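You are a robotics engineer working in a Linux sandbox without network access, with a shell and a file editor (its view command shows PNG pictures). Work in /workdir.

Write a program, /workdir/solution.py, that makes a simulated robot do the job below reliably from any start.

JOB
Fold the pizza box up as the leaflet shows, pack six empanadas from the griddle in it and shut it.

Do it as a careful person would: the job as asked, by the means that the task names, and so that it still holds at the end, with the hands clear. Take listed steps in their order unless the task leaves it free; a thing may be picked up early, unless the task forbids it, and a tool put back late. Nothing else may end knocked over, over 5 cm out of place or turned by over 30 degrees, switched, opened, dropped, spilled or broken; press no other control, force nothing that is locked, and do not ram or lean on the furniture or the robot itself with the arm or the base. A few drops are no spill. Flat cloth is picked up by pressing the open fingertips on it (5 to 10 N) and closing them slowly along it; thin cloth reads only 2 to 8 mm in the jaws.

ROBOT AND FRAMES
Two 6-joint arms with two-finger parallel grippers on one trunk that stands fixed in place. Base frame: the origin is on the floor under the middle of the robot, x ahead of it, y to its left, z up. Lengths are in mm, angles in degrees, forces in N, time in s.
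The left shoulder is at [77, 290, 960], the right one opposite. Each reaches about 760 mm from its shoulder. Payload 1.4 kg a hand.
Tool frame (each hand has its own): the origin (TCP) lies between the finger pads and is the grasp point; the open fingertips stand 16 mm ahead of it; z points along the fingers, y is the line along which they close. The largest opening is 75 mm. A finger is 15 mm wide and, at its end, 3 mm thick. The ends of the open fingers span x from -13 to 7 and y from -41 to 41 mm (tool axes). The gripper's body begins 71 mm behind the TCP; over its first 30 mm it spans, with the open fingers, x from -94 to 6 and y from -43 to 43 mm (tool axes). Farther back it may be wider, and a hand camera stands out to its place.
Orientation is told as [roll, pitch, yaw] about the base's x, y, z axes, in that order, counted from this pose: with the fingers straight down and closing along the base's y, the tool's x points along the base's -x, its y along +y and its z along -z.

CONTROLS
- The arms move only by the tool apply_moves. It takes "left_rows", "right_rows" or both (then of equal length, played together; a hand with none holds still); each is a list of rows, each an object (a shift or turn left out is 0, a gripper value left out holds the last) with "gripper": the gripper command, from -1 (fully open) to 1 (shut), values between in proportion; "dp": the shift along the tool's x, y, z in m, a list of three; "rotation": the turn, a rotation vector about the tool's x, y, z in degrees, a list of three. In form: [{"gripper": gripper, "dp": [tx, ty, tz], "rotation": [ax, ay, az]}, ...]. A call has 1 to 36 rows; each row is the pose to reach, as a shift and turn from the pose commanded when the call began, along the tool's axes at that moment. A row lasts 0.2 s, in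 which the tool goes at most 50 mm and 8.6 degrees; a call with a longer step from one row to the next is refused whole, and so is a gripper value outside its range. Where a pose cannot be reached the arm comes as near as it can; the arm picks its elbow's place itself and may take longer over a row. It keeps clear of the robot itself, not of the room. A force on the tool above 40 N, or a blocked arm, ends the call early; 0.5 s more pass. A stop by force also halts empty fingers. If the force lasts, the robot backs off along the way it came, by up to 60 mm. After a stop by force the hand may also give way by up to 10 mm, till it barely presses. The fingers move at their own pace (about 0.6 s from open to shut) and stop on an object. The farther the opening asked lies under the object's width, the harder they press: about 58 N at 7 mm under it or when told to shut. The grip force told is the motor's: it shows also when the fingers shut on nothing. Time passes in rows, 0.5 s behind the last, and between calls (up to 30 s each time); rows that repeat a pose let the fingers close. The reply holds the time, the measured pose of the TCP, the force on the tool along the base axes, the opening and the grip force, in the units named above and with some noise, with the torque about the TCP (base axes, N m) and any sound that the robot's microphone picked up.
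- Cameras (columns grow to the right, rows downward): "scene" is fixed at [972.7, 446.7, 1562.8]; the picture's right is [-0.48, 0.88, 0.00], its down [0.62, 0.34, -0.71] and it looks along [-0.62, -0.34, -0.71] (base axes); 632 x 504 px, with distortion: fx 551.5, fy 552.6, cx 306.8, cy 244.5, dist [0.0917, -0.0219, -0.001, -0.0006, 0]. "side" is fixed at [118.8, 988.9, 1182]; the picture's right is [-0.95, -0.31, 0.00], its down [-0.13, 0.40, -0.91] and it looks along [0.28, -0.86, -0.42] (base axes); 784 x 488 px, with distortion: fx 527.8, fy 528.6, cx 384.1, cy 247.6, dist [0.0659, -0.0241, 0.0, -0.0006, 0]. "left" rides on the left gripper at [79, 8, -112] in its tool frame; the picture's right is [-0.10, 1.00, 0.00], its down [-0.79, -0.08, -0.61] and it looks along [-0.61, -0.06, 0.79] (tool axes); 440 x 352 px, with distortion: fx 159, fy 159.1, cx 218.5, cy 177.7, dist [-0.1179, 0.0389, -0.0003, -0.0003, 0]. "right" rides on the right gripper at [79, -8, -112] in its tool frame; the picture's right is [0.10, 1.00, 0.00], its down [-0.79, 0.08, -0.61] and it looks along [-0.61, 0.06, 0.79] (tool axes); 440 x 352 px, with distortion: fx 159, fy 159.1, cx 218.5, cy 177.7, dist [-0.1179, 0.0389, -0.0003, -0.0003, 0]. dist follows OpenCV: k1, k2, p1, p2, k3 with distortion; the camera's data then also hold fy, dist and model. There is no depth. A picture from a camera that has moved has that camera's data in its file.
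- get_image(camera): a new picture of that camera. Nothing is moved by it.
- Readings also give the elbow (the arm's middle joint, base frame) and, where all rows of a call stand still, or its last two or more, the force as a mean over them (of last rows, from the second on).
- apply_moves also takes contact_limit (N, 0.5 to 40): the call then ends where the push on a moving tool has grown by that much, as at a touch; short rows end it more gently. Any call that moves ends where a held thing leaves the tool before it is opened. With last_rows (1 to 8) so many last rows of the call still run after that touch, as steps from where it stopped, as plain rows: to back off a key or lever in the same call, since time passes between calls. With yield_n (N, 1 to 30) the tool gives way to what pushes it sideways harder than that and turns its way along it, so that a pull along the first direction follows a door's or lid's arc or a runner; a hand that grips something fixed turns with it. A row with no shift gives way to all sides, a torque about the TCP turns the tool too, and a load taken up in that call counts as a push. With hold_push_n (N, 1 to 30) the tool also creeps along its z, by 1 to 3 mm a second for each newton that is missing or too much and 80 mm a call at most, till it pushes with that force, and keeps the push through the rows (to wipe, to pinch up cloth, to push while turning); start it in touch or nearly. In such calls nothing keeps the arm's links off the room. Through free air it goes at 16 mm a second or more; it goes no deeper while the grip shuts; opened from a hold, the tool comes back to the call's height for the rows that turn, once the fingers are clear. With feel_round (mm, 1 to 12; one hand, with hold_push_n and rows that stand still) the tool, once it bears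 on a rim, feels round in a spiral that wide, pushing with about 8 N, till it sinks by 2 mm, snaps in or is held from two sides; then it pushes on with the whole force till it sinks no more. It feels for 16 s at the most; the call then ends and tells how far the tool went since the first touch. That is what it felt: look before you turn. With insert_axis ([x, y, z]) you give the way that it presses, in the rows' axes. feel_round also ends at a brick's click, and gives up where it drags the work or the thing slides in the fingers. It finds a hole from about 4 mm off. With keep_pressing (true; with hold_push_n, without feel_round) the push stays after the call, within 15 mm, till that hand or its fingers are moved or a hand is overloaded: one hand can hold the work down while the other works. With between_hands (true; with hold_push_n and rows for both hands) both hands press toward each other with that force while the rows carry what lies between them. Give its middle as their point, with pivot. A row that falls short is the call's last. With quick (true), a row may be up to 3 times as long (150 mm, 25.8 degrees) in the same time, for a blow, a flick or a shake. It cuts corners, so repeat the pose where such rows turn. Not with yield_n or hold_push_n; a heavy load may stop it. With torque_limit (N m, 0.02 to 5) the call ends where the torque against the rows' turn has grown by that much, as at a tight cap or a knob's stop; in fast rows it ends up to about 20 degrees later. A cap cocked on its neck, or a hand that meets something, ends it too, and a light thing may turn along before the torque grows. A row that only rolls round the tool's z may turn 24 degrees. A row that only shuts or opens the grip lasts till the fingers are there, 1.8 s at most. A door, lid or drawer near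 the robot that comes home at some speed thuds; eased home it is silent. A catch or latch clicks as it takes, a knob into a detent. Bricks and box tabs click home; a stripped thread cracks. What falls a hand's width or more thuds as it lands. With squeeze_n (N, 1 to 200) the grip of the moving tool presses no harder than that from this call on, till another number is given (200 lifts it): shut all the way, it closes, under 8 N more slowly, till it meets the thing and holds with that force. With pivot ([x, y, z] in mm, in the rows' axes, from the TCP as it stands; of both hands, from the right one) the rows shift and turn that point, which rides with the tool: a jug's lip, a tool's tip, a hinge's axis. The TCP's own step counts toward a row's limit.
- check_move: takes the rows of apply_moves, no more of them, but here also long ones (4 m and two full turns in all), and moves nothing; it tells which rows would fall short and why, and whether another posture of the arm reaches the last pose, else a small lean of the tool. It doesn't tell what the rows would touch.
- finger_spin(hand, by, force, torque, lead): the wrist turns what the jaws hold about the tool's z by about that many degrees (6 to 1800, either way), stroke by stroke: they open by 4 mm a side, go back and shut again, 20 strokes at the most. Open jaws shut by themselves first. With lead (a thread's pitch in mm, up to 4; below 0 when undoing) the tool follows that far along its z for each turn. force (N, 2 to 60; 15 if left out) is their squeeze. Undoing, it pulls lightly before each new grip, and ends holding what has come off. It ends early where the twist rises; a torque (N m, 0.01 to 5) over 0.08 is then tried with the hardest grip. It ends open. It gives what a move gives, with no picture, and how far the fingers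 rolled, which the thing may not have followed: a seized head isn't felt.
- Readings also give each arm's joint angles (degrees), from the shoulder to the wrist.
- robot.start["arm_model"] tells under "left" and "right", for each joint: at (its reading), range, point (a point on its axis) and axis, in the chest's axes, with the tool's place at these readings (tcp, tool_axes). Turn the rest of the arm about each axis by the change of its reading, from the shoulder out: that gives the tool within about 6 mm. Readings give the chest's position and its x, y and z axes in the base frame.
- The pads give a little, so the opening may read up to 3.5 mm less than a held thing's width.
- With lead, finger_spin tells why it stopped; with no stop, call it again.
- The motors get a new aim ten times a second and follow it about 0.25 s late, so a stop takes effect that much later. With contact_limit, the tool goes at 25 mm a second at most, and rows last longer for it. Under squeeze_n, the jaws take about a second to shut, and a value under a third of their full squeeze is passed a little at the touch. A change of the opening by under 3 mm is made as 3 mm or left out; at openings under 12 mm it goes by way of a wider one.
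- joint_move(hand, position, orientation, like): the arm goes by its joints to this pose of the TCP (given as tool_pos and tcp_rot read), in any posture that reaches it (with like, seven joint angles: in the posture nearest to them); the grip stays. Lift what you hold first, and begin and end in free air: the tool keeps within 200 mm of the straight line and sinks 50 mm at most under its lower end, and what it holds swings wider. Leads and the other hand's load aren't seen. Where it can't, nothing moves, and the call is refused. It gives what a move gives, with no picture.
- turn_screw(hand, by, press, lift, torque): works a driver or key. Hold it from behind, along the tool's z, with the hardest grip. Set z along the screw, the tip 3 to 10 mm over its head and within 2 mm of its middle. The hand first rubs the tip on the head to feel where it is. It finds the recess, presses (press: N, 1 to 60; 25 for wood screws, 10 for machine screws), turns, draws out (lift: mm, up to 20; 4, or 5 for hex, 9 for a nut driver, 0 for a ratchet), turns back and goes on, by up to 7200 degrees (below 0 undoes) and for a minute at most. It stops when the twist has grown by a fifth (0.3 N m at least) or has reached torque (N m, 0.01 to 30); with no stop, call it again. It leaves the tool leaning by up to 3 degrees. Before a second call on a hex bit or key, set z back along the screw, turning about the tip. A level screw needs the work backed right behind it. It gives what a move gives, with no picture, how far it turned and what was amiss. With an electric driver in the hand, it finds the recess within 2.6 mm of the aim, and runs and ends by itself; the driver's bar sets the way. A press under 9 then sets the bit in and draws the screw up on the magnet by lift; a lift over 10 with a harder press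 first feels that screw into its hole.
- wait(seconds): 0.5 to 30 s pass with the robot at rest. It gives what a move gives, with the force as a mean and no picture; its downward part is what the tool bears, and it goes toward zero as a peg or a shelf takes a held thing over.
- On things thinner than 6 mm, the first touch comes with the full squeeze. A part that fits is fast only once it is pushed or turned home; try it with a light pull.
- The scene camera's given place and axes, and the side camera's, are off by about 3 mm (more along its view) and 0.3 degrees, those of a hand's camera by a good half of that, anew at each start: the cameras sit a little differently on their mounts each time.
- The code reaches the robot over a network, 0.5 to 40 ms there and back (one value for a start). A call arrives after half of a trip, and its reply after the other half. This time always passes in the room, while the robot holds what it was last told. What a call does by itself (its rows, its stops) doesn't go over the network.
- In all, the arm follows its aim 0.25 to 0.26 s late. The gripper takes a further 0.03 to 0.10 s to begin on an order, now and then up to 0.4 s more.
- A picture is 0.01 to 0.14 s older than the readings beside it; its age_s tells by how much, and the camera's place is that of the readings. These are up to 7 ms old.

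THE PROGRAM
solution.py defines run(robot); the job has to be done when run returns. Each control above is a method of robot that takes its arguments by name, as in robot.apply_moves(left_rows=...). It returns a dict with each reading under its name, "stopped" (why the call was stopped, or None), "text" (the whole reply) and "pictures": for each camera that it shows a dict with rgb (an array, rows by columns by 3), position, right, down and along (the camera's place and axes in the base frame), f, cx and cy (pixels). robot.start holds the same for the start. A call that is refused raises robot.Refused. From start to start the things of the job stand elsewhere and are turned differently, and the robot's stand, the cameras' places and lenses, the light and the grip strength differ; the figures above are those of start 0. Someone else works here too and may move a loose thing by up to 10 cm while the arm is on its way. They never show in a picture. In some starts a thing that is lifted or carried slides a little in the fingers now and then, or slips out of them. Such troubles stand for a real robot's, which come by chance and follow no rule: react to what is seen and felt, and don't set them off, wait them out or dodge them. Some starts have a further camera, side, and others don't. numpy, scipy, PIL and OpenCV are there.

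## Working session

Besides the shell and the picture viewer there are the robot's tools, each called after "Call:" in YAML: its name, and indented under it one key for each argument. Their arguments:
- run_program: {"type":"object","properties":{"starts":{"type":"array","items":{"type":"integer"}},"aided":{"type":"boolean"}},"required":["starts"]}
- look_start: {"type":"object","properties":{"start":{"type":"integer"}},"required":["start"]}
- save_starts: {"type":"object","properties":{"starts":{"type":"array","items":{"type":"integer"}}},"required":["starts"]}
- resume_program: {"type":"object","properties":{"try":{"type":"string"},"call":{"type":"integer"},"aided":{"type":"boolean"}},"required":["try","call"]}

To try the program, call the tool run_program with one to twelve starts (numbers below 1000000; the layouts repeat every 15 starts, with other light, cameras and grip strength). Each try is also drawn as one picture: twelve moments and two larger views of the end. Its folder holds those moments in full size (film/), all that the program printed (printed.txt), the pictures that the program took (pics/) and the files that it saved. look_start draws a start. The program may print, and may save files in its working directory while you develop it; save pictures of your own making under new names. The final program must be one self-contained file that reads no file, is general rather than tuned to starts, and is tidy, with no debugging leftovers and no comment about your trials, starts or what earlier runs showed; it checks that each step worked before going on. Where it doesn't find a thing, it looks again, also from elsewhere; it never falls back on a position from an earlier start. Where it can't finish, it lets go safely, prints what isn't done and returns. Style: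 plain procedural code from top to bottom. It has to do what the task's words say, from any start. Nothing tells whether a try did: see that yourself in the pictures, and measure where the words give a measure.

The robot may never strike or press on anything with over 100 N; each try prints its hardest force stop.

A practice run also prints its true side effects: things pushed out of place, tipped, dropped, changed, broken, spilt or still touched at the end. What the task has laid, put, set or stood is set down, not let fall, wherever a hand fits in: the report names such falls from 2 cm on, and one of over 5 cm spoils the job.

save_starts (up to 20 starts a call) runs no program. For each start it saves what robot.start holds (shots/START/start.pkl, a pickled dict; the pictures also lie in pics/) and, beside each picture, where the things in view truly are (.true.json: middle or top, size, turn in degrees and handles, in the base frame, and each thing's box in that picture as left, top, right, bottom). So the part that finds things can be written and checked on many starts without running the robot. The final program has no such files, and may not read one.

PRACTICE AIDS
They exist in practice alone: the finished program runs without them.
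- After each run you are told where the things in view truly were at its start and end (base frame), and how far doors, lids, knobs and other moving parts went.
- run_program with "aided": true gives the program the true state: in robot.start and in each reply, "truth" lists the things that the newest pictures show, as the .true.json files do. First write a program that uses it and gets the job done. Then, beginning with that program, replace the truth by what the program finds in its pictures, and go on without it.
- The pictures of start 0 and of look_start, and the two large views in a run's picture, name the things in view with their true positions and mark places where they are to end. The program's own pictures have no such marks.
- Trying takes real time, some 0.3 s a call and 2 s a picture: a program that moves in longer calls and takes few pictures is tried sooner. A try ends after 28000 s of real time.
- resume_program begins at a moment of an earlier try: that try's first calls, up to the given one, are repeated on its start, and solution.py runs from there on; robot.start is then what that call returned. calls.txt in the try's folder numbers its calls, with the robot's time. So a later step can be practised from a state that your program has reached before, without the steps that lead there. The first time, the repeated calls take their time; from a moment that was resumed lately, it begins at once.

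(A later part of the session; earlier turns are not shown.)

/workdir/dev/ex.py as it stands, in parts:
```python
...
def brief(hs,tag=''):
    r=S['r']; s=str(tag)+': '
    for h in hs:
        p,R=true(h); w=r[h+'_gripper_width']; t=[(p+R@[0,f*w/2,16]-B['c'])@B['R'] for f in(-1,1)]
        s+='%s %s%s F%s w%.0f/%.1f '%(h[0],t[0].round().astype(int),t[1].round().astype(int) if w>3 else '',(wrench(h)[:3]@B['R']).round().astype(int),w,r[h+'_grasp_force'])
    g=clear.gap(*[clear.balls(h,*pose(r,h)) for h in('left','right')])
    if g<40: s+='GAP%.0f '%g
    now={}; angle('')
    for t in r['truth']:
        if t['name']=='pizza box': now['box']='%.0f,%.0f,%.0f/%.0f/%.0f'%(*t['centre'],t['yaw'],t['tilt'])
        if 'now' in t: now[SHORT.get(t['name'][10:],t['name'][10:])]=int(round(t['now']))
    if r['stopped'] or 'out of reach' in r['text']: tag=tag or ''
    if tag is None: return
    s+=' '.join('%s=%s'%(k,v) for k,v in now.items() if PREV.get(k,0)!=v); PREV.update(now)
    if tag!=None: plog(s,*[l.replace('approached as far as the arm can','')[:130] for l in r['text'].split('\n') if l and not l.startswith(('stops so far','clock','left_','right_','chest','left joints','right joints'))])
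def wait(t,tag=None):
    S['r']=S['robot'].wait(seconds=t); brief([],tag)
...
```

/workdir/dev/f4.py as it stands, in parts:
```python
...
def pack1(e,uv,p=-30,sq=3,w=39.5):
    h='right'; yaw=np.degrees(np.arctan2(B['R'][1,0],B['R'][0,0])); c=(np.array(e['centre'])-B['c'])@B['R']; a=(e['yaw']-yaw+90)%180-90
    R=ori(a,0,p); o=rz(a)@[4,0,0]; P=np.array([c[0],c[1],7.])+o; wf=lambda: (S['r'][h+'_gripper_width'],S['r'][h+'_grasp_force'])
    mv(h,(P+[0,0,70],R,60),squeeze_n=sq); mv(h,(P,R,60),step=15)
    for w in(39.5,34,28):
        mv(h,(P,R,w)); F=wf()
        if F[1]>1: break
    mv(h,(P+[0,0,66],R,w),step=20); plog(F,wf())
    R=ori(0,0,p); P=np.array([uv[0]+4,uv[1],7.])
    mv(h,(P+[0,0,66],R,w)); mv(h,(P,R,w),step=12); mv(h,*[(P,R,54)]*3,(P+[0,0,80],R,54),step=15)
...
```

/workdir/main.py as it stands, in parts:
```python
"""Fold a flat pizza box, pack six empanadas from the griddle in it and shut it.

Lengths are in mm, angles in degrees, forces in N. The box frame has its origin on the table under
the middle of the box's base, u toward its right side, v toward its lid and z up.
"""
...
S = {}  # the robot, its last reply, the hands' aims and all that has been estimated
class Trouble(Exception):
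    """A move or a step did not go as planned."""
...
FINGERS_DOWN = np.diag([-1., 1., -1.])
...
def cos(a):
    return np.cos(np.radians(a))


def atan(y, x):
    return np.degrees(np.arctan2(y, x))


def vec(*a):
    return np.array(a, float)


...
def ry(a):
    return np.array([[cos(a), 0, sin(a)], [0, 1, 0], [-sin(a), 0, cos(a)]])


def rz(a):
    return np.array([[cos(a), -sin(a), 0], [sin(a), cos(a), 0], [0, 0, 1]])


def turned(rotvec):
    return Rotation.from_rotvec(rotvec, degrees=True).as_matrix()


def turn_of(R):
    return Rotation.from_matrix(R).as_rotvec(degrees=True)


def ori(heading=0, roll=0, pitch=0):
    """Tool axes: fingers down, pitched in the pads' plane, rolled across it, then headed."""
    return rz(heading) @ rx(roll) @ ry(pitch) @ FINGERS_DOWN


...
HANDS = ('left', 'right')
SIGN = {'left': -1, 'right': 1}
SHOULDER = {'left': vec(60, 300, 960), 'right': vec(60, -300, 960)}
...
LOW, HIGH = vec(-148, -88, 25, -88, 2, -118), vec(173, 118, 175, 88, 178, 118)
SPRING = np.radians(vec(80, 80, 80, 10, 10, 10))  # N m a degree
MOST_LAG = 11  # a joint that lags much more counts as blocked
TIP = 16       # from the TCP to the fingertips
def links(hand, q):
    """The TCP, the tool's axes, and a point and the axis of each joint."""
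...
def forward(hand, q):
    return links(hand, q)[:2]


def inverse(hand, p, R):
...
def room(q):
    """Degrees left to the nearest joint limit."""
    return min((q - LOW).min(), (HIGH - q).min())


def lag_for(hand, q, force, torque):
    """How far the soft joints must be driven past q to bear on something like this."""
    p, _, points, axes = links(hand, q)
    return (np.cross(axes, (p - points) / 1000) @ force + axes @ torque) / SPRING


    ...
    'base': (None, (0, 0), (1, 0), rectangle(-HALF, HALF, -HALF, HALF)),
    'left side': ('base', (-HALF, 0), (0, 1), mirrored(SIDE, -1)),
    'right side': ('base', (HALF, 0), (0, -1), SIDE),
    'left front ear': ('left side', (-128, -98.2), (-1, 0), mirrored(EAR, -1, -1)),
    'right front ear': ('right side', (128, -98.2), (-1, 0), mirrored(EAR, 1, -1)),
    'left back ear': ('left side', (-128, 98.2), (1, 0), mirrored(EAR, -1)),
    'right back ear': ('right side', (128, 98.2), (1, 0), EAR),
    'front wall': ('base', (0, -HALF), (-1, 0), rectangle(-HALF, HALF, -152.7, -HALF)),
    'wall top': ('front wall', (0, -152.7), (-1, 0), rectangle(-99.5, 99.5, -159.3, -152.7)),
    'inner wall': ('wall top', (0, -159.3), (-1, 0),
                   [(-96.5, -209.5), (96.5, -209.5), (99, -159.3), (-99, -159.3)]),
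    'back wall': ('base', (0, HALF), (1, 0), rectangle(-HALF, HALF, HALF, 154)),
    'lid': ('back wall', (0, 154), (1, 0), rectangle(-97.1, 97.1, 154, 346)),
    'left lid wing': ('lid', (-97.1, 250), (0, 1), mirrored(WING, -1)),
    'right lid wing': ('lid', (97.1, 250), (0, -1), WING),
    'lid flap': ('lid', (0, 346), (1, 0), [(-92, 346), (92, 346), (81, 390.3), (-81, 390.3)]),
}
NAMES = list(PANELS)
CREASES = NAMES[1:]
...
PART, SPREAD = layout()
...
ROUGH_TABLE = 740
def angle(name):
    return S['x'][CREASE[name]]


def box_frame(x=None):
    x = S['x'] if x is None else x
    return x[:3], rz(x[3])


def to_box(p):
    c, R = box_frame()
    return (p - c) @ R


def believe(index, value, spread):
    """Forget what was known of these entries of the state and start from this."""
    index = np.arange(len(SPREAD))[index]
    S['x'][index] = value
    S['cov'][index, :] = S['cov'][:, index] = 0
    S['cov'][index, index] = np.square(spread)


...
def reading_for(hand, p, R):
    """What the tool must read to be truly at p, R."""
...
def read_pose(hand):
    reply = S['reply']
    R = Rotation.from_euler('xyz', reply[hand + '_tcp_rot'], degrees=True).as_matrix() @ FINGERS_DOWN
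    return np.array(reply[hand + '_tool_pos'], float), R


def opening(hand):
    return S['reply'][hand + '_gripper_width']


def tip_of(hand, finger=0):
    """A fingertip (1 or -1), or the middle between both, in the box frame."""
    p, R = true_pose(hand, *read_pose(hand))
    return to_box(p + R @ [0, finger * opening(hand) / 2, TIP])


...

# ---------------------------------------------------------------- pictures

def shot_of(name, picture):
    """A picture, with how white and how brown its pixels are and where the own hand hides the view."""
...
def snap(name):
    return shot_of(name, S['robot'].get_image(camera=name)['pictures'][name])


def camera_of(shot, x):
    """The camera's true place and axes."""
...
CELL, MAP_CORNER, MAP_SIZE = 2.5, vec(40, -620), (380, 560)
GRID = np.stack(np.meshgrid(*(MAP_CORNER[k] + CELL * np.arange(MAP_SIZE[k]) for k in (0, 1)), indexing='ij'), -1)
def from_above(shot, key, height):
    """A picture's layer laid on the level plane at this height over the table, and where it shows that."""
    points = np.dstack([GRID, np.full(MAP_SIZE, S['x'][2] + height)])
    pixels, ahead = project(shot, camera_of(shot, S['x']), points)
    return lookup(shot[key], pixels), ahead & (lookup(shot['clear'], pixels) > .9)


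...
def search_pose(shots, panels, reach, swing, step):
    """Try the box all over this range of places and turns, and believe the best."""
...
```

View /workdir/dev/out/a.png

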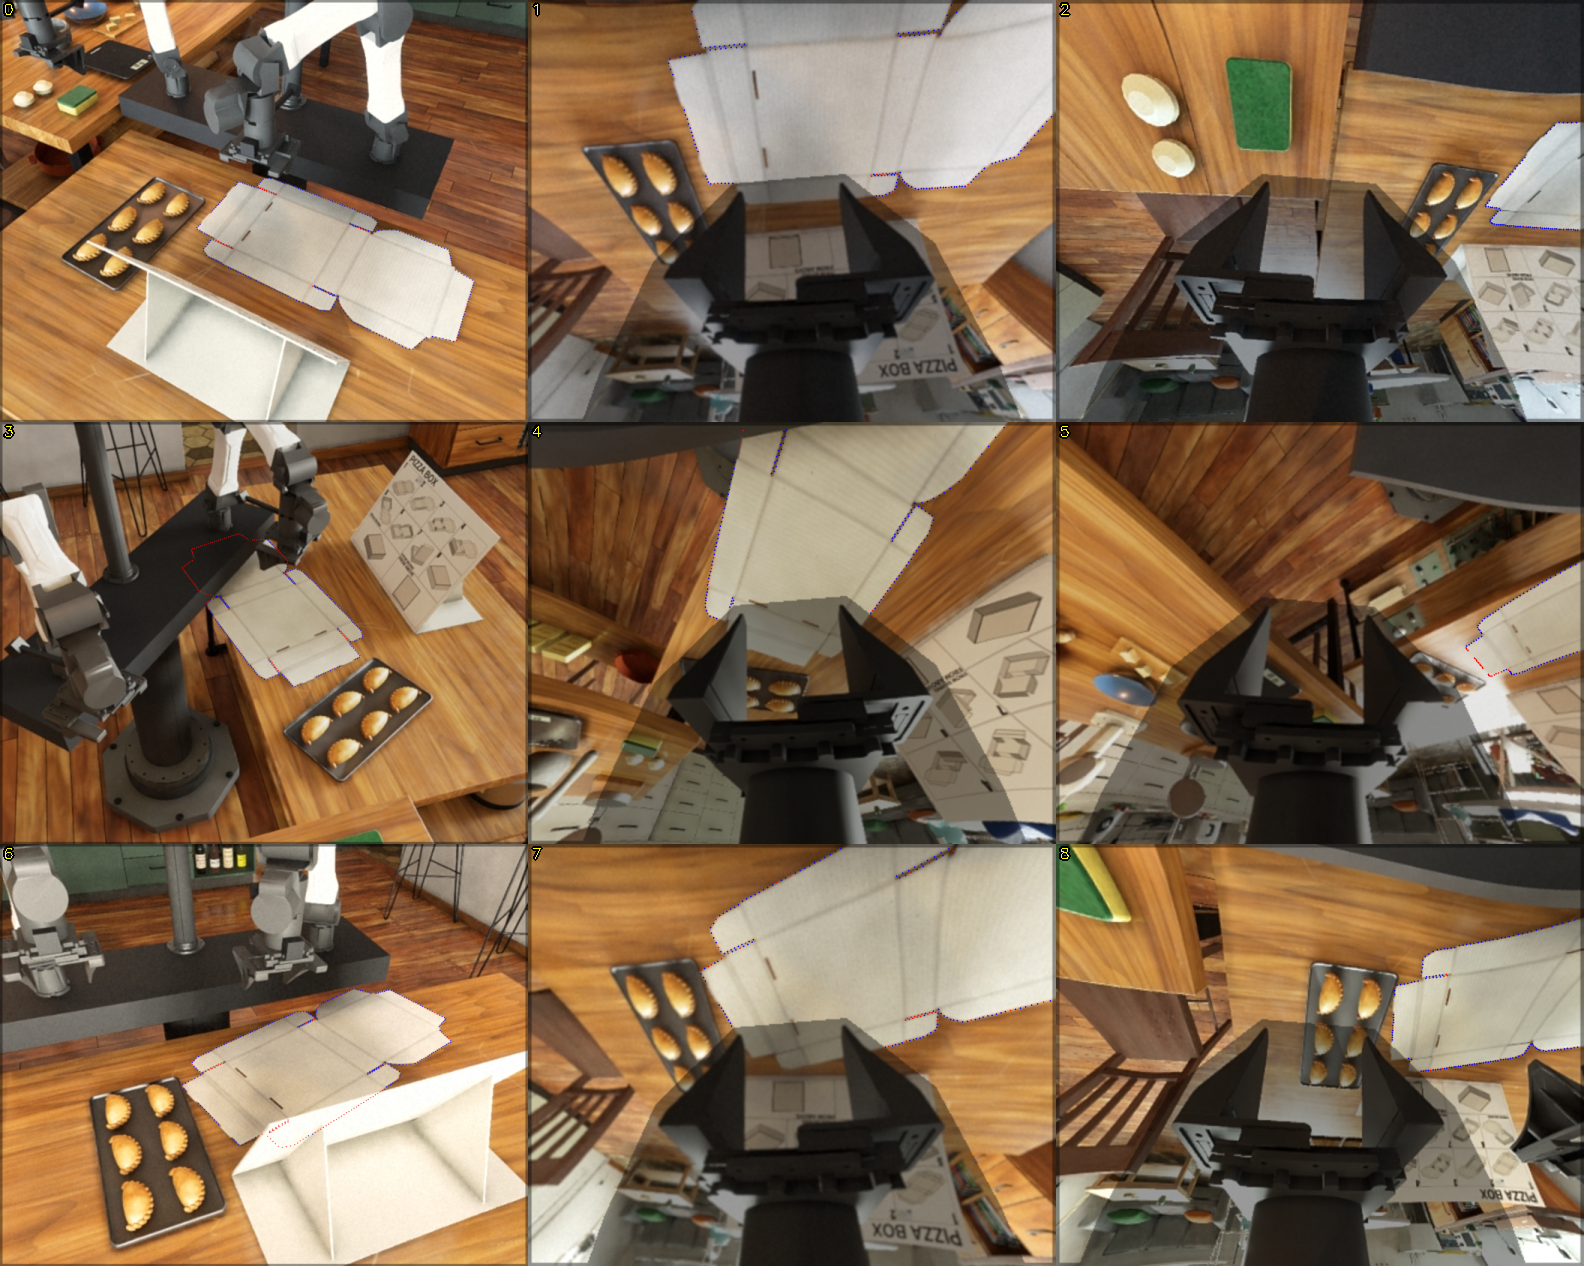

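```bash
cd /workdir/src && df -h /workdir | tail -1; du -sh /workdir/runs; cat > c_motion.py <<'E'

# ---------------------------------------------------------------- moving

def at(tip, R, w=None, finger=0, ask=None, push=(0, 0, 0), other=(0, 0, 0)):
    """A waypoint in the box frame: this finger's tip (0: the middle) at opening w, bearing on what
    it touches with push, and the other finger with other. ask is the opening ordered, if not w."""
    return dict(tip=np.array(tip, float), R=R, w=w, finger=finger, ask=w if ask is None else ask,
                push=np.array(push, float), other=np.array(other, float))


def joints_for(hand, way):
    """The joint readings at a waypoint, and the lag that makes its forces."""
    c, B = box_frame()
    R = B @ way['R']
    near, far = (R @ [0, s * way['finger'] * (way['w'] or 0) / 2, TIP] for s in (1, -1))
    q = inverse(hand, *reading_for(hand, c + B @ way['tip'] - near, R))
    push, other = B @ way['push'], B @ way['other']
    return q, lag_for(hand, q, push + other, (np.cross(near, push) + np.cross(far, other)) / 1000)


def reaches(hand, *ways, spare=2):
    return all(room(joints_for(hand, way)[0]) > spare for way in ways)


def aim_at(hand, way, extra):
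    q, lag = joints_for(hand, way)
    if room(q) < -4:
        raise Trouble('out of reach of the %s arm' % hand)
    lag = lag + extra
    lag *= min(1, MOST_LAG / max(abs(lag).max(), 1e-6))
    return (*forward(hand, np.clip(q + lag, LOW, HIGH)), way['ask'], lag)


def in_steps(start, aims, step, turn):
    rows, (p0, R0) = [], start
    for p, R, ask, lag in aims:
        swing = turn_of(R0.T @ R)
        n = int(max(1, np.ceil(np.linalg.norm(p - p0) / step), np.ceil(np.linalg.norm(swing) / turn)))
        rows += [(p0 + (p - p0) * i / n, R0 @ turned(swing * i / n), ask, lag) for i in range(1, n + 1)]
        p0, R0 = p, R
    return rows


def row_from(start, p, R, ask):
    row = dict(dp=(start[1].T @ (p - start[0]) / 1000).tolist(), rotation=turn_of(start[1].T @ R).tolist())
    if ask is not None:
        row['gripper'] = float(np.clip(1 - ask / 37.5, -1, 1))
    return row


def hear(reply):
    S['reply'] = reply
    S['clicks'] += sum(line.count('click') for line in reply['text'].split('\n') if 'heard' in line)


def play(aims, step=30, turn=7, may_slip=True, **options):
    """Drive the hands through their aims. Card that slips from the pads stops a call: carry on."""
    paths = {hand: in_steps(S['aim'][hand], aims[hand], step, turn) for hand in aims}
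    count, done, slips = max(map(len, paths.values())), 0, 0
    paths = {hand: path + path[-1:] * (count - len(path)) for hand, path in paths.items()}
    while done < count:
        leads = {hand: in_steps(S['aim'][hand], path[done:done + 1], 45, 8) for hand, path in paths.items()}
        lead = max(map(len, leads.values()))
        upto, rows = min(count, done + 37 - lead), {}
        for hand, path in paths.items():
            part = leads[hand] + leads[hand][-1:] * (lead - len(leads[hand])) + path[done + 1:upto]
            rows[hand + '_rows'] = [row_from(S['aim'][hand], *row[:3]) for row in part]
            S['aim'][hand] = part[-1][:2]
        hear(S['robot'].apply_moves(**rows, **options))
        stopped = S['reply']['stopped']
        if stopped and 'left the tool' in stopped and may_slip and slips < 8:
            row = re.search(r'row (\d+)', stopped)
            slips, done = slips + 1, min(count - 1, done + max(0, int(row.group(1)) - lead if row else 0))
            for hand in HANDS:
                lag = paths[hand][done][3] if hand in aims else 0
                paths.setdefault(hand, [(*S['aim'][hand], None, 0)] * count)
                S['aim'][hand] = forward(hand, inverse(hand, *read_pose(hand)) + .7 * lag)
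        elif stopped or 'out of reach' in S['reply']['text']:
            for hand in HANDS if stopped else paths:
                S['aim'][hand] = read_pose(hand)
            raise Trouble(stopped or 'a move fell short')
        else:
            done = upto


def move(hand, *ways, **options):
    play({hand: [aim_at(hand, way, 0) for way in ways]}, **options)


def press_on(hand, way, gain=.5, **options):
    """Move against a load of unknown size, adding the lag that earlier such moves have left."""
    play({hand: [aim_at(hand, way, S['lag'])]}, **options)
    behind = joints_for(hand, way)[0] - inverse(hand, *read_pose(hand))
    S['lag'] = np.clip(S['lag'] + gain * behind, -MOST_LAG, MOST_LAG)
    return tip_of(hand, way['finger']) - way['tip']


def dwell(seconds):
    hear(S['robot'].wait(seconds=seconds))


def in_free_air(hand):
    """A free hand is where it is aimed, so a stop's effect on the aim can be read off."""
    (p, R), (p0, R0) = read_pose(hand), S['aim'][hand]
    if np.linalg.norm(p - p0) > 4 or np.linalg.norm(turn_of(R @ R0.T)) > 2:
        S['aim'][hand] = p, R


def travel(hand, way, **options):
    """Go straight through free air, turning the hand the way round that its joints allow."""
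    in_free_air(hand)
    p0, R0 = S['aim'][hand]
    p1, R1, ask, _ = aim_at(hand, way, 0)
    q0, q1, aims = inverse(hand, p0, R0), inverse(hand, p1, R1), []
    n = int(max(1, np.ceil(np.linalg.norm(p1 - p0) / 40), np.ceil(abs(q1 - q0).max() / 6.5)))
    for s in np.arange(1, n + 1) / n:
        q = inverse(hand, p0 + (p1 - p0) * s, forward(hand, q0 + (q1 - q0) * s)[1])
        aims.append((*forward(hand, np.clip(q, LOW, HIGH)), ask, 0))
    play({hand: aims + aims[-1:]}, step=48, turn=8.4, **options)
    in_free_air(hand)


def in_room(p, R, w=None, **more):
    """A waypoint given in the base frame."""
    return at(to_box(np.array(p, float)), box_frame()[1].T @ R, w, **more)


def leaning(hand, tip, lean, heading):
    """Tool axes in the box frame, the fingers leaning away from the shoulder to reach farther."""
    d = np.array(tip, float) - to_box(SHOULDER[hand])
    away = atan(d[1], d[0])
    return rz(away) @ ry(-lean) @ rz(heading - away) @ FINGERS_DOWN


def park(hand):
    travel(hand, in_room((270, -SIGN[hand] * 450, S['x'][2] + 230), ori(0, 0, -10), 75))

E
cat > d_survey.py <<'E'

# ---------------------------------------------------------------- looking

def note_clear_table(shot):
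    """Count for each spot of the table how often it was seen, and how often as bare wood."""
    brown, shown = from_above(shot, 'brown', 0)
    eye = camera_of(shot, S['x'])[0]
    shown &= np.linalg.norm(GRID - eye[:2], axis=-1) < 1.5 * (eye[2] - S['x'][2])
    S['seen'] += shown
    S['bare'] += shown & (brown > .36)


def find_blank():
    """Search the first pictures for the flat blank, and look again if they don't show it."""
    shots = [shot_of(name, picture) for name, picture in S['reply']['pictures'].items()]
    S['fixed'] = [shot['name'] for shot in shots if shot['name'] not in HANDS]
    for attempt in range(3):
        fixed = [shot for shot in shots if shot['name'] in S['fixed']]
        believe(slice(0, 4), (420, 150, ROUGH_TABLE, 0), SPREAD[:4])
        search_pose(fixed + shots[-1:] * (attempt > 0), NAMES, 240, 90, 12)
        search_pose(fixed, NAMES, 16, 5, 4)
        found, of = np.sum([fit(shot) for shot in fixed], 0)
        if found > max(120, .45 * of):
            for shot in shots:
                if shot['name'] in HANDS:
                    fit(shot)
                note_clear_table(shot)
            return
        travel('left', in_room((300, 200 + 150 * attempt, ROUGH_TABLE + 280), ori(), 75))
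        shots = [snap(name) for name in S['fixed'] + ['left']]
    raise Trouble('the flat box was not found')


def calibrate(hand, views):
    """Look at the box from many postures, so that the arm's errors become known."""
    good = 0
    for view in views:
        if reaches(hand, view):
            travel(hand, view)
            shot = snap(hand)
            found, of = fit(shot)
            good += found > max(40, .6 * of)
            note_clear_table(shot)
    return good


def views_over_blank():
    c, B = box_frame()
    for v, z, heading, roll, pitch in (
            (0, 150, 0, 0, 0), (-120, 100, 0, 0, -20), (-60, 100, -55, 0, -20), (-130, 110, -90, 0, 0),
            (40, 100, -90, 25, -5), (100, 100, -90, -25, 0), (260, 90, -80, 0, -5), (330, 110, -30, 0, -25),
            (350, 100, 0, 35, -20), (270, 100, 0, -35, -15), (330, 110, 60, 0, 0), (130, 100, 55, 0, -15),
            (130, 90, 0, 0, 0)):
        p = c + B @ vec(0, v, z)
        yield in_room((np.clip(p[0] + 40 * cos(heading) - 20, 330, 430), p[1], p[2]), ori(heading, roll, pitch), 75)


def views_from_front():
    for tip, R in (((0, -200, 160), ori(0, 0, -15)), ((-40, -160, 120), ori(-30, 0, -15)),
                   ((20, -140, 110), ori(0, 40, -28)), ((20, -120, 120), ori(0, 0, -30)),
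                   ((0, -100, 120), ori(50, 0, -35)), ((-50, -130, 110), ori(90, 15, -20)),
                   ((-40, -170, 130), ori(90, -15, 0)), ((0, -260, 110), ori(20, -10, -10)),
                   ((90, -280, 110), ori(0, 15, -30)), ((-20, -300, 110), ori(10, 25, 0))):
        yield at(tip, R, 75)

E
cat > z_run.py <<'E'

def begin(robot):
    S.clear()
    S.update(robot=robot, reply=robot.start, x=np.zeros(len(SPREAD)), cov=np.diag(SPREAD ** 2), clicks=0,
             lag=np.zeros(6), seen=np.zeros(MAP_SIZE), bare=np.zeros(MAP_SIZE))
    S['aim'] = {hand: read_pose(hand) for hand in HANDS}
E
../build; cat > /workdir/dev/w.py <<'E'
"dev wrapper: logging against the truth, saved shots, checkpoints"
import sys,os,time,pickle,copy,traceback; sys.path[:0]=['/workdir']
import numpy as np, main
from main import *
np.set_printoptions(precision=1,suppress=True,linewidth=220)
LOG=open('log.txt','w',buffering=1); T0=time.time(); D=dict(n=0,truth={},prev={},shots=[],emp=[],grid=None)
def plog(*a): print(*a,file=LOG)
SHORT={'left side':'LS','right side':'RS','left front ear':'LFE','right front ear':'RFE','left back ear':'LBE','right back ear':'RBE','front wall':'FW','wall top':'WT','inner wall':'IW','back wall':'BW','lid':'LID','left lid wing':'LW','right lid wing':'RW','lid flap':'LF'}
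def absorb(r):
    T=r.get('truth')
    if not T: return
    D['T']=T
    for t in T:
        if t['name']=='pizza box': D['truth']['box']=(*[round(a) for a in t['centre']],round(t['yaw']),round(t['tilt']))
        elif 'now' in t and t['name'][10:] in SHORT: D['truth'][SHORT[t['name'][10:]]]=int(round(t['now']))
def changes():
    s=' '.join('%s=%s'%(k,str(v).replace(' ','')) for k,v in D['truth'].items() if D['prev'].get(k,0)!=v); D['prev'].update(D['truth']); return s
class Spy:
    def __init__(s,r): s.r=r; s.start=r.start; s.Refused=r.Refused
    def __getattr__(s,k):
        def f(**a):
            D['n']+=1; r=getattr(s.r,k)(**a); absorb(r)
            if k=='get_image': D['last']=D['n']; return r
            who=[fr.name for fr in traceback.extract_stack() if fr.filename.endswith(('main.py','solution.py')) and fr.name not in('play','move','press_on','dwell','run')]
            line=[fr.lineno for fr in traceback.extract_stack() if fr.filename.endswith('main.py') and fr.name not in('play','move','press_on','dwell','travel')]
            old=S['reply']; S['reply']=r; t='%d %s:%s '%(D['n'],'/'.join(who[-2:]),line[-1] if line else '')
            for h in HANDS:
                if h+'_rows' in a:
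                    q=inverse(h,*read_pose(h)); p,R,P,A=links(h,q); J=np.c_[np.cross(A,(p-P)/1000),A]
                    F=np.linalg.solve(J,SPRING*(inverse(h,*S['aim'][h])-q))[:3]@box_frame()[1]; I=lambda x:str(np.round(x).astype(int).tolist()).replace(' ','')
                    t+='%s%s%s F%s w%.0f/%.0f '%(h[0],I(tip_of(h,-1)),I(tip_of(h,1)) if opening(h)>4 else '',I(F),opening(h),r[h+'_grasp_force'])
            S['reply']=old
            extra=[l.replace('approached as far as the arm can','')[:150] for l in r['text'].split('\n') if l and not l.startswith(('stops so far','clock','left_','right_','chest','left joints','right joints'))]
            plog(('.' if 'travel' in who and not extra else '')+t+changes(),*extra); return r
        return f
def keep(): return {k:copy.deepcopy(v) for k,v in S.items() if k not in('robot','reply')}
def lean(r): return {k:v for k,v in r.items() if k not in('pictures','arm_model')}
_snap=main.snap
def snap(name):
    s=_snap(name); s['n']=D['last']
    D['shots'].append(dict(n=D['last'],name=name,pic={k:v for k,v in s['picture'].items() if k!='rgb'},reply=lean(S['reply']),x=S['x'].copy(),cov=S['cov'].astype(np.float64),truth=dict(D['truth']),T=D.get('T')))
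    return s
main.snap=snap
_fit=main.fit
def fit(shot,*a,**k):
    r=_fit(shot,*a,**k); plog('.  fit',shot['name'],shot.get('n'),'%d/%d'%tuple(r),S['x'][:4]); return r
main.fit=fit
def report(tag=''):
    b=D['truth'].get('box'); x=S['x']
    plog('>> %s t%.0f/%.0f'%(tag,S['reply']['clock'],time.time()-T0),'box %.0f,%.0f,%.0f'%tuple(x[[0,1,3]]),'err',np.round(x[[0,1,3]]-np.array(b)[[0,1,3]]) if b else None,
         ' '.join('%s %.0f(%s)'%(SHORT[n],angle(n),D['truth'].get(SHORT[n])) for n in CREASES if abs(angle(n)-D['truth'].get(SHORT[n],0))>3),changes())
def wrap(name,after=None):
    f=getattr(main,name)
    def g(*a,**k):
        if after is None: plog('==',name,*[x for x in a if isinstance(x,(str,int,float))],*[x['name'] for x in a if isinstance(x,dict) and 'name' in x],k or '')
        try: r=f(*a,**k)
        except Trouble as e: plog('!!',name,str(e)[:100]); raise
        if after: report('%s%s'%(name,'' if r is None or isinstance(r,(list,dict)) else ' -> %s'%(r,)))
        return r
    setattr(main,name,g)
for n in('look','calibrate','find_blank'):
    if hasattr(main,n): wrap(n,True)
for n in getattr(main,'__dict__').copy():
    if n in 'crack raise_flap squeeze shove fold_ear hold nudge crease_front sweep lock seat pack_one lift_lid raise_lid tuck back_off'.split(): wrap(n)
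def mark(name):
    plog('MARK',name,D['n']); pickle.dump(dict(S=keep(),D={k:D[k] for k in('n','truth','prev')}),open('mark_%s.pkl'%name,'wb'))
def start(robot,resume=None):
    main.begin(Spy(robot)); absorb(robot.start)
    if resume:
        import glob
        d=pickle.load(open(glob.glob('/workdir/runs/%s*/mark_%s.pkl'%tuple(resume))[0],'rb')); S.update(d['S']); D.update(d['D'])
def finish():
    pickle.dump(D['shots'],open('shots.pkl','wb')); pickle.dump(keep(),open('state.pkl','wb')); report('END')
def steps(robot,names,resume=None):
    start(robot,resume)
    try:
        for n in names:
            (getattr(main,n) if isinstance(n,str) else n)()
            if isinstance(n,str): mark(n)
    except Exception as e:
        plog('!!!!',traceback.format_exc()[-600:] if not isinstance(e,Trouble) else e); print('FAILED',str(e)[:100])
    finish()
E
cat > /workdir/solution.py <<'E'
import sys; sys.path.insert(0,'/workdir/dev')
from w import *
def cal():
    main.calibrate('left',list(views_over_blank())); main.park('left'); main.calibrate('right',list(views_from_front()))
    for h in HANDS: plog(h,S['x'][PART[h]])
def run(robot): steps(robot,['find_blank',cal])
E
```

```text
/dev/vda        252G  2.9G   79G   4% /
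1.3G	/workdir/runs
```

Call:
run_program:
  starts: [0,1,6,13]
  aided: true

```text
start 0: the program ran to its end; ended at 67 s after 47 calls; force stops 0; side effects: none; picture: runs/096_start0/film.png
truly, at the start (base frame, mm): pizza box middle [303.0, 180.0, 741.0], turned -2.0 degrees; empanada middle [557.0, -196.0, 757.0], turned -5.0 degrees; pizza box inside top [303.0, 182.0, 743.0], turned -2.0 degrees; empanada middle [454.0, -190.0, 757.0], turned 3.0 degrees; empanada middle [352.0, -185.0, 757.0], turned -8.0 degrees; empanada middle [356.0, -107.0, 757.0], turned 1.0 degrees; empanada middle [459.0, -112.0, 757.0], turned -6.0 degrees; empanada middle [562.0, -118.0, 757.0], turned 2.0 degrees; sponge middle [210.0, -540.0, 836.0], turned 0.0 degrees; pizza box front wall middle [299.0, 53.0, 741.0], turned to -0.0 degrees (shut 90.0, open 0.0); pizza box wall top middle [298.0, 24.0, 741.0], turned to -0.0 degrees (shut 90.0, open 0.0); pastry ball middle [280.0, -670.0, 836.0], turned 41.0 degrees; pastry ball middle [210.0, -670.0, 836.0], turned 83.0 degrees; pizza box right side middle [430.0, 176.0, 741.0], turned to 0.0 degrees (shut 90.0, open 0.0); pizza box inner wall middle [297.0, -5.0, 741.0], turned to 0.0 degrees (shut 90.0, open 0.0); pizza box right front ear middle [426.0, 49.0, 741.0], turned to -0.0 degrees (shut 90.0, open 0.0)
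truly, at the end (base frame, mm): pizza box middle [303.0, 180.0, 741.0], turned -2.0 degrees; empanada middle [557.0, -196.0, 757.0], turned -5.0 degrees; pizza box inside top [303.0, 182.0, 743.0], turned -2.0 degrees; empanada middle [454.0, -190.0, 757.0], turned 3.0 degrees; empanada middle [352.0, -185.0, 757.0], turned -8.0 degrees; empanada middle [356.0, -107.0, 757.0], turned 1.0 degrees; empanada middle [459.0, -112.0, 757.0], turned -6.0 degrees; empanada middle [562.0, -118.0, 757.0], turned 2.0 degrees; pizza box inner wall middle [297.0, -5.0, 741.0], turned to 0.0 degrees (shut 90.0, open 0.0); pizza box wall top middle [298.0, 24.0, 741.0], turned to -0.0 degrees (shut 90.0, open 0.0); pizza box front wall middle [299.0, 53.0, 741.0], turned to -0.0 degrees (shut 90.0, open 0.0); griddle middle [457.0, -153.0, 745.0], turned -93.0 degrees; pizza box left front ear middle [172.0, 56.0, 741.0], turned to -0.0 degrees (shut 90.0, open 0.0); pizza box lid middle [310.0, 429.0, 741.0], turned to 0.0 degrees (shut 90.0, open 0.0); pizza box left lid wing middle [193.0, 436.0, 741.0], turned to 0.0 degrees (shut 90.0, open 0.0); pizza box right front ear middle [426.0, 49.0, 741.0], turned to -0.0 degrees (shut 90.0, open 0.0)
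truly, parts that move: pizza box front wall turns from 90 (shut) to 0 (open) degrees: -0 at the start, -0 to -0 on the way, -0 at the end; pizza box wall top turns from 90 (shut) to 0 (open) degrees: -0 at the start, -0 to -0 on the way, -0 at the end; pizza box right side turns from 90 (shut) to 0 (open) degrees: 0 at the start, 0 to 0 on the way, 0 at the end; pizza box inner wall turns from 90 (shut) to 0 (open) degrees: 0 at the start, 0 to 0 on the way, 0 at the end; pizza box right front ear turns from 90 (shut) to 0 (open) degrees: -0 at the start, -0 to -0 on the way, -0 at the end; pizza box back wall turns from 90 (shut) to 0 (open) degrees: -0 at the start, -0 to -0 on the way, -0 at the end; pizza box left side turns from 90 (shut) to 0 (open) degrees: 0 at the start, 0 to 0 on the way, 0 at the end; pizza box right back ear turns from 90 (shut) to 0 (open) degrees: 0 at the start, 0 to 0 on the way, 0 at the end

start 1: the program ran to its end; ended at 62 s after 43 calls; force stops 0; side effects: none; picture: runs/096_start1/film.png
truly, at the start (base frame, mm): pizza box middle [460.0, 87.0, 741.0], turned 2.0 degrees; empanada middle [479.0, -252.0, 757.0], turned -151.0 degrees; pizza box inside top [460.0, 88.0, 743.0], turned 2.0 degrees; empanada middle [510.0, -324.0, 757.0], turned -160.0 degrees; empanada middle [384.0, -292.0, 757.0], turned -159.0 degrees; empanada middle [415.0, -364.0, 757.0], turned -152.0 degrees; empanada middle [574.0, -211.0, 757.0], turned -162.0 degrees; empanada middle [605.0, -283.0, 757.0], turned -153.0 degrees; sponge middle [310.0, -640.0, 836.0], turned 0.0 degrees; kitchen scale middle [70.0, -700.0, 829.0], turned 180.0 degrees; pastry ball middle [310.0, -770.0, 836.0], turned 83.0 degrees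; pizza box left front ear middle [336.0, -44.0, 741.0], turned to -0.0 degrees (shut 90.0, open 0.0); pizza box left side middle [333.0, 83.0, 741.0], turned to 0.0 degrees (shut 90.0, open 0.0); pestle middle [190.0, -850.0, 890.0], turned 0.0 degrees; pastry ball middle [380.0, -770.0, 836.0], turned 41.0 degrees; pizza box front wall middle [463.0, -40.0, 741.0], turned to -0.0 degrees (shut 90.0, open 0.0)
truly, at the end (base frame, mm): pizza box middle [460.0, 87.0, 741.0], turned 2.0 degrees; empanada middle [479.0, -252.0, 757.0], turned -151.0 degrees; pizza box inside top [460.0, 88.0, 743.0], turned 2.0 degrees; empanada middle [510.0, -324.0, 757.0], turned -160.0 degrees; empanada middle [384.0, -292.0, 757.0], turned -159.0 degrees; empanada middle [415.0, -364.0, 757.0], turned -152.0 degrees; empanada middle [574.0, -211.0, 757.0], turned -162.0 degrees; empanada middle [605.0, -283.0, 757.0], turned -153.0 degrees; griddle middle [494.0, -286.0, 745.0], turned 113.0 degrees; pizza box inner wall middle [465.0, -98.0, 741.0], turned to 0.0 degrees (shut 90.0, open 0.0); pizza box wall top middle [464.0, -69.0, 741.0], turned to -0.0 degrees (shut 90.0, open 0.0); pizza box front wall middle [463.0, -40.0, 741.0], turned to -0.0 degrees (shut 90.0, open 0.0); pizza box left front ear middle [336.0, -44.0, 741.0], turned to -0.0 degrees (shut 90.0, open 0.0); pizza box right front ear middle [590.0, -37.0, 741.0], turned to -0.0 degrees (shut 90.0, open 0.0); pizza box left lid wing middle [336.0, 336.0, 741.0], turned to 0.0 degrees (shut 90.0, open 0.0); pizza box lid flap middle [450.0, 453.0, 741.0], turned to 0.0 degrees (shut 90.0, open 0.0)
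truly, parts that move: pizza box left front ear turns from 90 (shut) to 0 (open) degrees: -0 at the start, -0 to -0 on the way, -0 at the end; pizza box left side turns from 90 (shut) to 0 (open) degrees: 0 at the start, 0 to 0 on the way, 0 at the end; pizza box front wall turns from 90 (shut) to 0 (open) degrees: -0 at the start, -0 to -0 on the way, -0 at the end; pizza box back wall turns from 90 (shut) to 0 (open) degrees: -0 at the start, -0 to -0 on the way, -0 at the end; pizza box left back ear turns from 90 (shut) to 0 (open) degrees: 0 at the start, 0 to 0 on the way, 0 at the end; pizza box wall top turns from 90 (shut) to 0 (open) degrees: -0 at the start, -0 to -0 on the way, -0 at the end; pizza box inner wall turns from 90 (shut) to 0 (open) degrees: 0 at the start, 0 to 0 on the way, 0 at the end; pizza box right front ear turns from 90 (shut) to 0 (open) degrees: -0 at the start, -0 to -0 on the way, -0 at the end

start 6: the program ran to its end; ended at 66 s after 47 calls; force stops 0; side effects: none; picture: runs/096_start6/film.png
truly, at the start (base frame, mm): pizza box middle [408.0, 156.0, 741.0], turned 8.0 degrees; empanada middle [358.0, -203.0, 757.0], turned -6.0 degrees; pizza box inside top [408.0, 158.0, 743.0], turned 8.0 degrees; empanada middle [460.0, -205.0, 757.0], turned 5.0 degrees; empanada middle [359.0, -125.0, 757.0], turned 3.0 degrees; empanada middle [563.0, -207.0, 757.0], turned -3.0 degrees; empanada middle [462.0, -127.0, 757.0], turned -4.0 degrees; empanada middle [565.0, -129.0, 757.0], turned 4.0 degrees; pizza box left side middle [283.0, 138.0, 741.0], turned to 0.0 degrees (shut 90.0, open 0.0); pizza box left front ear middle [301.0, 12.0, 741.0], turned to -0.0 degrees (shut 90.0, open 0.0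); pizza box front wall middle [427.0, 30.0, 741.0], turned to -0.0 degrees (shut 90.0, open 0.0); pizza box wall top middle [431.0, 2.0, 741.0], turned to -0.0 degrees (shut 90.0, open 0.0); pizza box inner wall middle [435.0, -27.0, 741.0], turned to 0.0 degrees (shut 90.0, open 0.0); pizza box left back ear middle [265.0, 263.0, 741.0], turned to 0.0 degrees (shut 90.0, open 0.0); pizza box back wall middle [390.0, 282.0, 741.0], turned to -0.0 degrees (shut 90.0, open 0.0); griddle middle [461.0, -168.0, 745.0], turned -91.0 degrees
truly, at the end (base frame, mm): pizza box middle [408.0, 156.0, 741.0], turned 8.0 degrees; empanada middle [358.0, -203.0, 757.0], turned -6.0 degrees; pizza box inside top [408.0, 158.0, 743.0], turned 8.0 degrees; empanada middle [460.0, -205.0, 757.0], turned 5.0 degrees; empanada middle [359.0, -125.0, 757.0], turned 3.0 degrees; empanada middle [563.0, -207.0, 757.0], turned -3.0 degrees; empanada middle [462.0, -127.0, 757.0], turned -4.0 degrees; empanada middle [565.0, -129.0, 757.0], turned 4.0 degrees; griddle middle [461.0, -168.0, 745.0], turned -91.0 degrees; pizza box inner wall middle [435.0, -27.0, 741.0], turned to 0.0 degrees (shut 90.0, open 0.0); pizza box wall top middle [431.0, 2.0, 741.0], turned to -0.0 degrees (shut 90.0, open 0.0); pizza box front wall middle [427.0, 30.0, 741.0], turned to -0.0 degrees (shut 90.0, open 0.0); pizza box left front ear middle [301.0, 12.0, 741.0], turned to -0.0 degrees (shut 90.0, open 0.0); pizza box left lid wing middle [256.0, 390.0, 741.0], turned to 0.0 degrees (shut 90.0, open 0.0); pizza box right front ear middle [552.0, 48.0, 741.0], turned to -0.0 degrees (shut 90.0, open 0.0); pizza box lid flap middle [356.0, 519.0, 741.0], turned to 0.0 degrees (shut 90.0, open 0.0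)
truly, parts that move: pizza box left side turns from 90 (shut) to 0 (open) degrees: 0 at the start, 0 to 0 on the way, 0 at the end; pizza box left front ear turns from 90 (shut) to 0 (open) degrees: -0 at the start, -0 to -0 on the way, -0 at the end; pizza box front wall turns from 90 (shut) to 0 (open) degrees: -0 at the start, -0 to -0 on the way, -0 at the end; pizza box wall top turns from 90 (shut) to 0 (open) degrees: -0 at the start, -0 to -0 on the way, -0 at the end; pizza box inner wall turns from 90 (shut) to 0 (open) degrees: 0 at the start, 0 to 0 on the way, 0 at the end; pizza box left back ear turns from 90 (shut) to 0 (open) degrees: 0 at the start, 0 to 0 on the way, 0 at the end; pizza box back wall turns from 90 (shut) to 0 (open) degrees: -0 at the start, -0 to -0 on the way, -0 at the end; pizza box right side turns from 90 (shut) to 0 (open) degrees: 0 at the start, 0 to 0 on the way, 0 at the end

start 13: the program ran to its end; ended at 43 s after 27 calls; force stops 0; side effects: none; picture: runs/096_start13/film.png
truly, at the start (base frame, mm): pizza box middle [534.0, 131.0, 741.0], turned 20.0 degrees; empanada middle [402.0, -288.0, 757.0], turned -3.0 degrees; pizza box inside top [533.0, 133.0, 743.0], turned 20.0 degrees; empanada middle [505.0, -285.0, 757.0], turned 7.0 degrees; empanada middle [503.0, -207.0, 757.0], turned -2.0 degrees; empanada middle [606.0, -205.0, 757.0], turned 6.0 degrees; empanada middle [608.0, -283.0, 757.0], turned -1.0 degrees; empanada middle [400.0, -210.0, 757.0], turned 6.0 degrees; pizza box left side middle [414.0, 87.0, 741.0], turned to 0.0 degrees (shut 90.0, open 0.0); griddle middle [504.0, -248.0, 745.0], turned -88.0 degrees; pizza box left back ear middle [370.0, 205.0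, 741.0], turned to 0.0 degrees (shut 90.0, open 0.0); pizza box left front ear middle [459.0, -33.0, 741.0], turned to -0.0 degrees (shut 90.0, open 0.0); pizza box left lid wing middle [336.0, 327.0, 741.0], turned to 0.0 degrees (shut 90.0, open 0.0); pizza box back wall middle [489.0, 250.0, 741.0], turned to -0.0 degrees (shut 90.0, open 0.0); pizza box front wall middle [578.0, 12.0, 741.0], turned to -0.0 degrees (shut 90.0, open 0.0); pizza box wall top middle [588.0, -15.0, 741.0], turned to -0.0 degrees (shut 90.0, open 0.0)
truly, at the end (base frame, mm): pizza box middle [534.0, 131.0, 741.0], turned 20.0 degrees; empanada middle [402.0, -288.0, 757.0], turned -3.0 degrees; pizza box inside top [533.0, 133.0, 743.0], turned 20.0 degrees; empanada middle [505.0, -285.0, 757.0], turned 7.0 degrees; empanada middle [503.0, -207.0, 757.0], turned -2.0 degrees; empanada middle [606.0, -205.0, 757.0], turned 6.0 degrees; empanada middle [608.0, -283.0, 757.0], turned -1.0 degrees; empanada middle [400.0, -210.0, 757.0], turned 6.0 degrees; pizza box inner wall middle [598.0, -42.0, 741.0], turned to -0.0 degrees (shut 90.0, open 0.0); pizza box wall top middle [588.0, -15.0, 741.0], turned to -0.0 degrees (shut 90.0, open 0.0); pizza box front wall middle [578.0, 12.0, 741.0], turned to -0.0 degrees (shut 90.0, open 0.0); pizza box left front ear middle [459.0, -33.0, 741.0], turned to -0.0 degrees (shut 90.0, open 0.0); pizza box right front ear middle [697.0, 56.0, 741.0], turned to -0.0 degrees (shut 90.0, open 0.0); griddle middle [504.0, -248.0, 745.0], turned -88.0 degrees; pizza box left side middle [414.0, 87.0, 741.0], turned to 0.0 degrees (shut 90.0, open 0.0); pizza box left lid wing middle [336.0, 327.0, 741.0], turned to 0.0 degrees (shut 90.0, open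 0.0)
truly, parts that move: pizza box left side turns from 90 (shut) to 0 (open) degrees: 0 at the start, 0 to 0 on the way, 0 at the end; pizza box left back ear turns from 90 (shut) to 0 (open) degrees: 0 at the start, 0 to 0 on the way, 0 at the end; pizza box left front ear turns from 90 (shut) to 0 (open) degrees: -0 at the start, -0 to -0 on the way, -0 at the end; pizza box left lid wing turns from 90 (shut) to 0 (open) degrees: 0 at the start, 0 to 0 on the way, 0 at the end; pizza box back wall turns from 90 (shut) to 0 (open) degrees: -0 at the start, -0 to -0 on the way, -0 at the end; pizza box front wall turns from 90 (shut) to 0 (open) degrees: -0 at the start, -0 to -0 on the way, -0 at the end; pizza box wall top turns from 90 (shut) to 0 (open) degrees: -0 at the start, -0 to -0 on the way, -0 at the end; pizza box lid turns from 90 (shut) to 0 (open) degrees: 0 at the start, 0 to 0 on the way, 0 at the end
```

```bash
cd /workdir; for d in $(ls -d runs/* | tail -4); do echo $d; stat -c '%w %y' $d/log.txt | cut -c12-19,47-56; grep -v '^\.[0-9]' $d/log.txt | awk '/fit/{printf "%s ",$5; next}{print}'; done
```

```text
runs/096_start0
21:56:20 21:57:40.
273/348 239/335 75/80 129/153 >> find_blank t0/9 box 301,178,-2 err [-2. -2.  0.]  box=(303,180,741,-2,0)
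MARK find_blank 0
120/146 70/124 73/84 63/106 78/94 90/117 76/87 110/122 51/76 105/124 74/81 111/128 62/87 >> calibrate -> 11 t37/48 box 301,179,-2 err [-2. -1.  0.]  
94/123 68/92 119/135 109/135 152/172 114/137 77/99 78/90 81/100 186/220 >> calibrate -> 10 t67/79 box 299,179,-2 err [-4. -1.  0.]  
left [ 0.4  0.4 -0.2  1.4  1.7  0.7  0.   0.1  0.6  0.7  4.2 -2.3 -1.3 -0.1 -0.6 -0.  -0.1 -0.   0.1 -0.  -0.  -0.  -0.9 -0.1  1.  -0.  -0.  -0. ]
right [-0.9  0.2  0.4  1.3 -2.2 -0.2  0.   0.   0.3  0.7  3.6 -1.9 -0.6 -0.3 -0.9 -0.1 -0.1  0.1  0.1 -0.2  0.  -0.  -1.3  0.7  0.5 -0.1 -0.  -0. ]
>> END t67/79 box 299,179,-2 err [-4. -1.  0.]  
runs/096_start1
21:56:20 21:57:36.
297/317 298/316 90/93 154/172 >> find_blank t0/10 box 460,86,2 err [-0. -1. -0.]  box=(460,87,741,2,0)
MARK find_blank 0
154/168 82/90 79/85 99/111 66/69 170/184 57/63 127/144 87/92 109/120 133/166 >> calibrate -> 11 t33/45 box 461,86,2 err [ 1. -1. -0.]  
109/142 73/94 114/136 116/138 148/171 117/133 84/101 82/92 75/98 201/218 >> calibrate -> 10 t62/76 box 461,86,2 err [ 1. -1. -0.]  
left [-0.2 -0.2  0.2 -2.5 -0.2 -0.9  0.   0.   0.6  0.7 -7.2 -1.   2.6 -0.1 -0.3  0.  -0.2 -0.1  0.1 -0.1  0.   0.1 -2.2 -0.8  0.5  0.  -0.1  0. ]
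right [ 0.  -0.3 -0.  -1.5 -0.2 -0.6  0.1  0.   0.5  0.9 -4.2 -1.  -0.3 -0.1 -0.7 -0.  -0.1  0.1  0.   0.  -0.  -0.1 -0.8  0.7  0.1 -0.  -0.  -0. ]
>> END t62/76 box 461,86,2 err [ 1. -1. -0.]  
runs/096_start13
21:56:20 21:57:11.
302/317 280/324 106/110 108/129 >> find_blank t0/8 box 538,131,21 err [4. 0. 1.]  box=(534,131,741,20,0)
MARK find_blank 0
146/157 110/142 59/64 78/94 101/129 90/99 148/165 45/46 151/165 86/93 97/111 149/173 >> calibrate -> 12 t37/45 box 538,132,21 err [4. 1. 1.]  
65/84 >> calibrate -> 1 t43/51 box 538,132,21 err [4. 1. 1.]  
left [ 0.  -0.8  0.3 -2.7  0.8  0.2  0.1  0.   0.6  0.7 -6.3  0.2  1.  -0.3 -0.2 -0.  -0.1  0.   0.1  0.  -0.1 -0.  -0.7  0.2  0.9 -0.  -0.  -0. ]
right [-0.6  1.6 -1.5  2.5  0.  -2.5  0.  -0.   0.3  0.   5.7  0.8  3.1 -0.1  0.1 -0.  -0.   0.  -0.  -0.1  0.  -0.1 -0.3  0.2 -0.4 -0.  -0.  -0. ]
>> END t43/51 box 538,132,21 err [4. 1. 1.]  
runs/096_start6
21:56:19 21:57:38.
305/319 205/305 126/139 163/169 >> find_blank t0/11 box 404,160,8 err [-4.  4.  0.]  box=(408,156,741,8,0)
MARK find_blank 0
106/119 75/82 81/84 91/97 92/108 114/120 68/70 159/168 60/66 132/152 89/94 110/118 80/96 >> calibrate -> 13 t40/51 box 406,159,8 err [-2.  3.  0.]  
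105/142 79/95 116/137 106/138 135/171 111/136 74/100 80/91 75/102 182/216 >> calibrate -> 10 t66/79 box 405,159,8 err [-3.  3.  0.]  
left [ -0.3  -0.2   0.2  -2.7  -1.1  -0.7   0.1   0.    0.6   0.7 -12.7   4.5   0.4   0.1  -0.6   0.    0.   -0.1   0.1  -0.1  -0.    0.1   0.1  -1.2   1.1   0.    0.    0.1]
right [ 0.2 -0.2  0.2  0.3  0.7  1.9  0.   0.   0.5  0.6  1.1  1.5  0.4 -0.3 -0.6  0.  -0.   0.1  0.  -0.1 -0.1  0.  -0.   0.6  0.  -0.1 -0.  -0. ]
>> END t66/79 box 405,159,8 err [-3.  3.  0.]  
```

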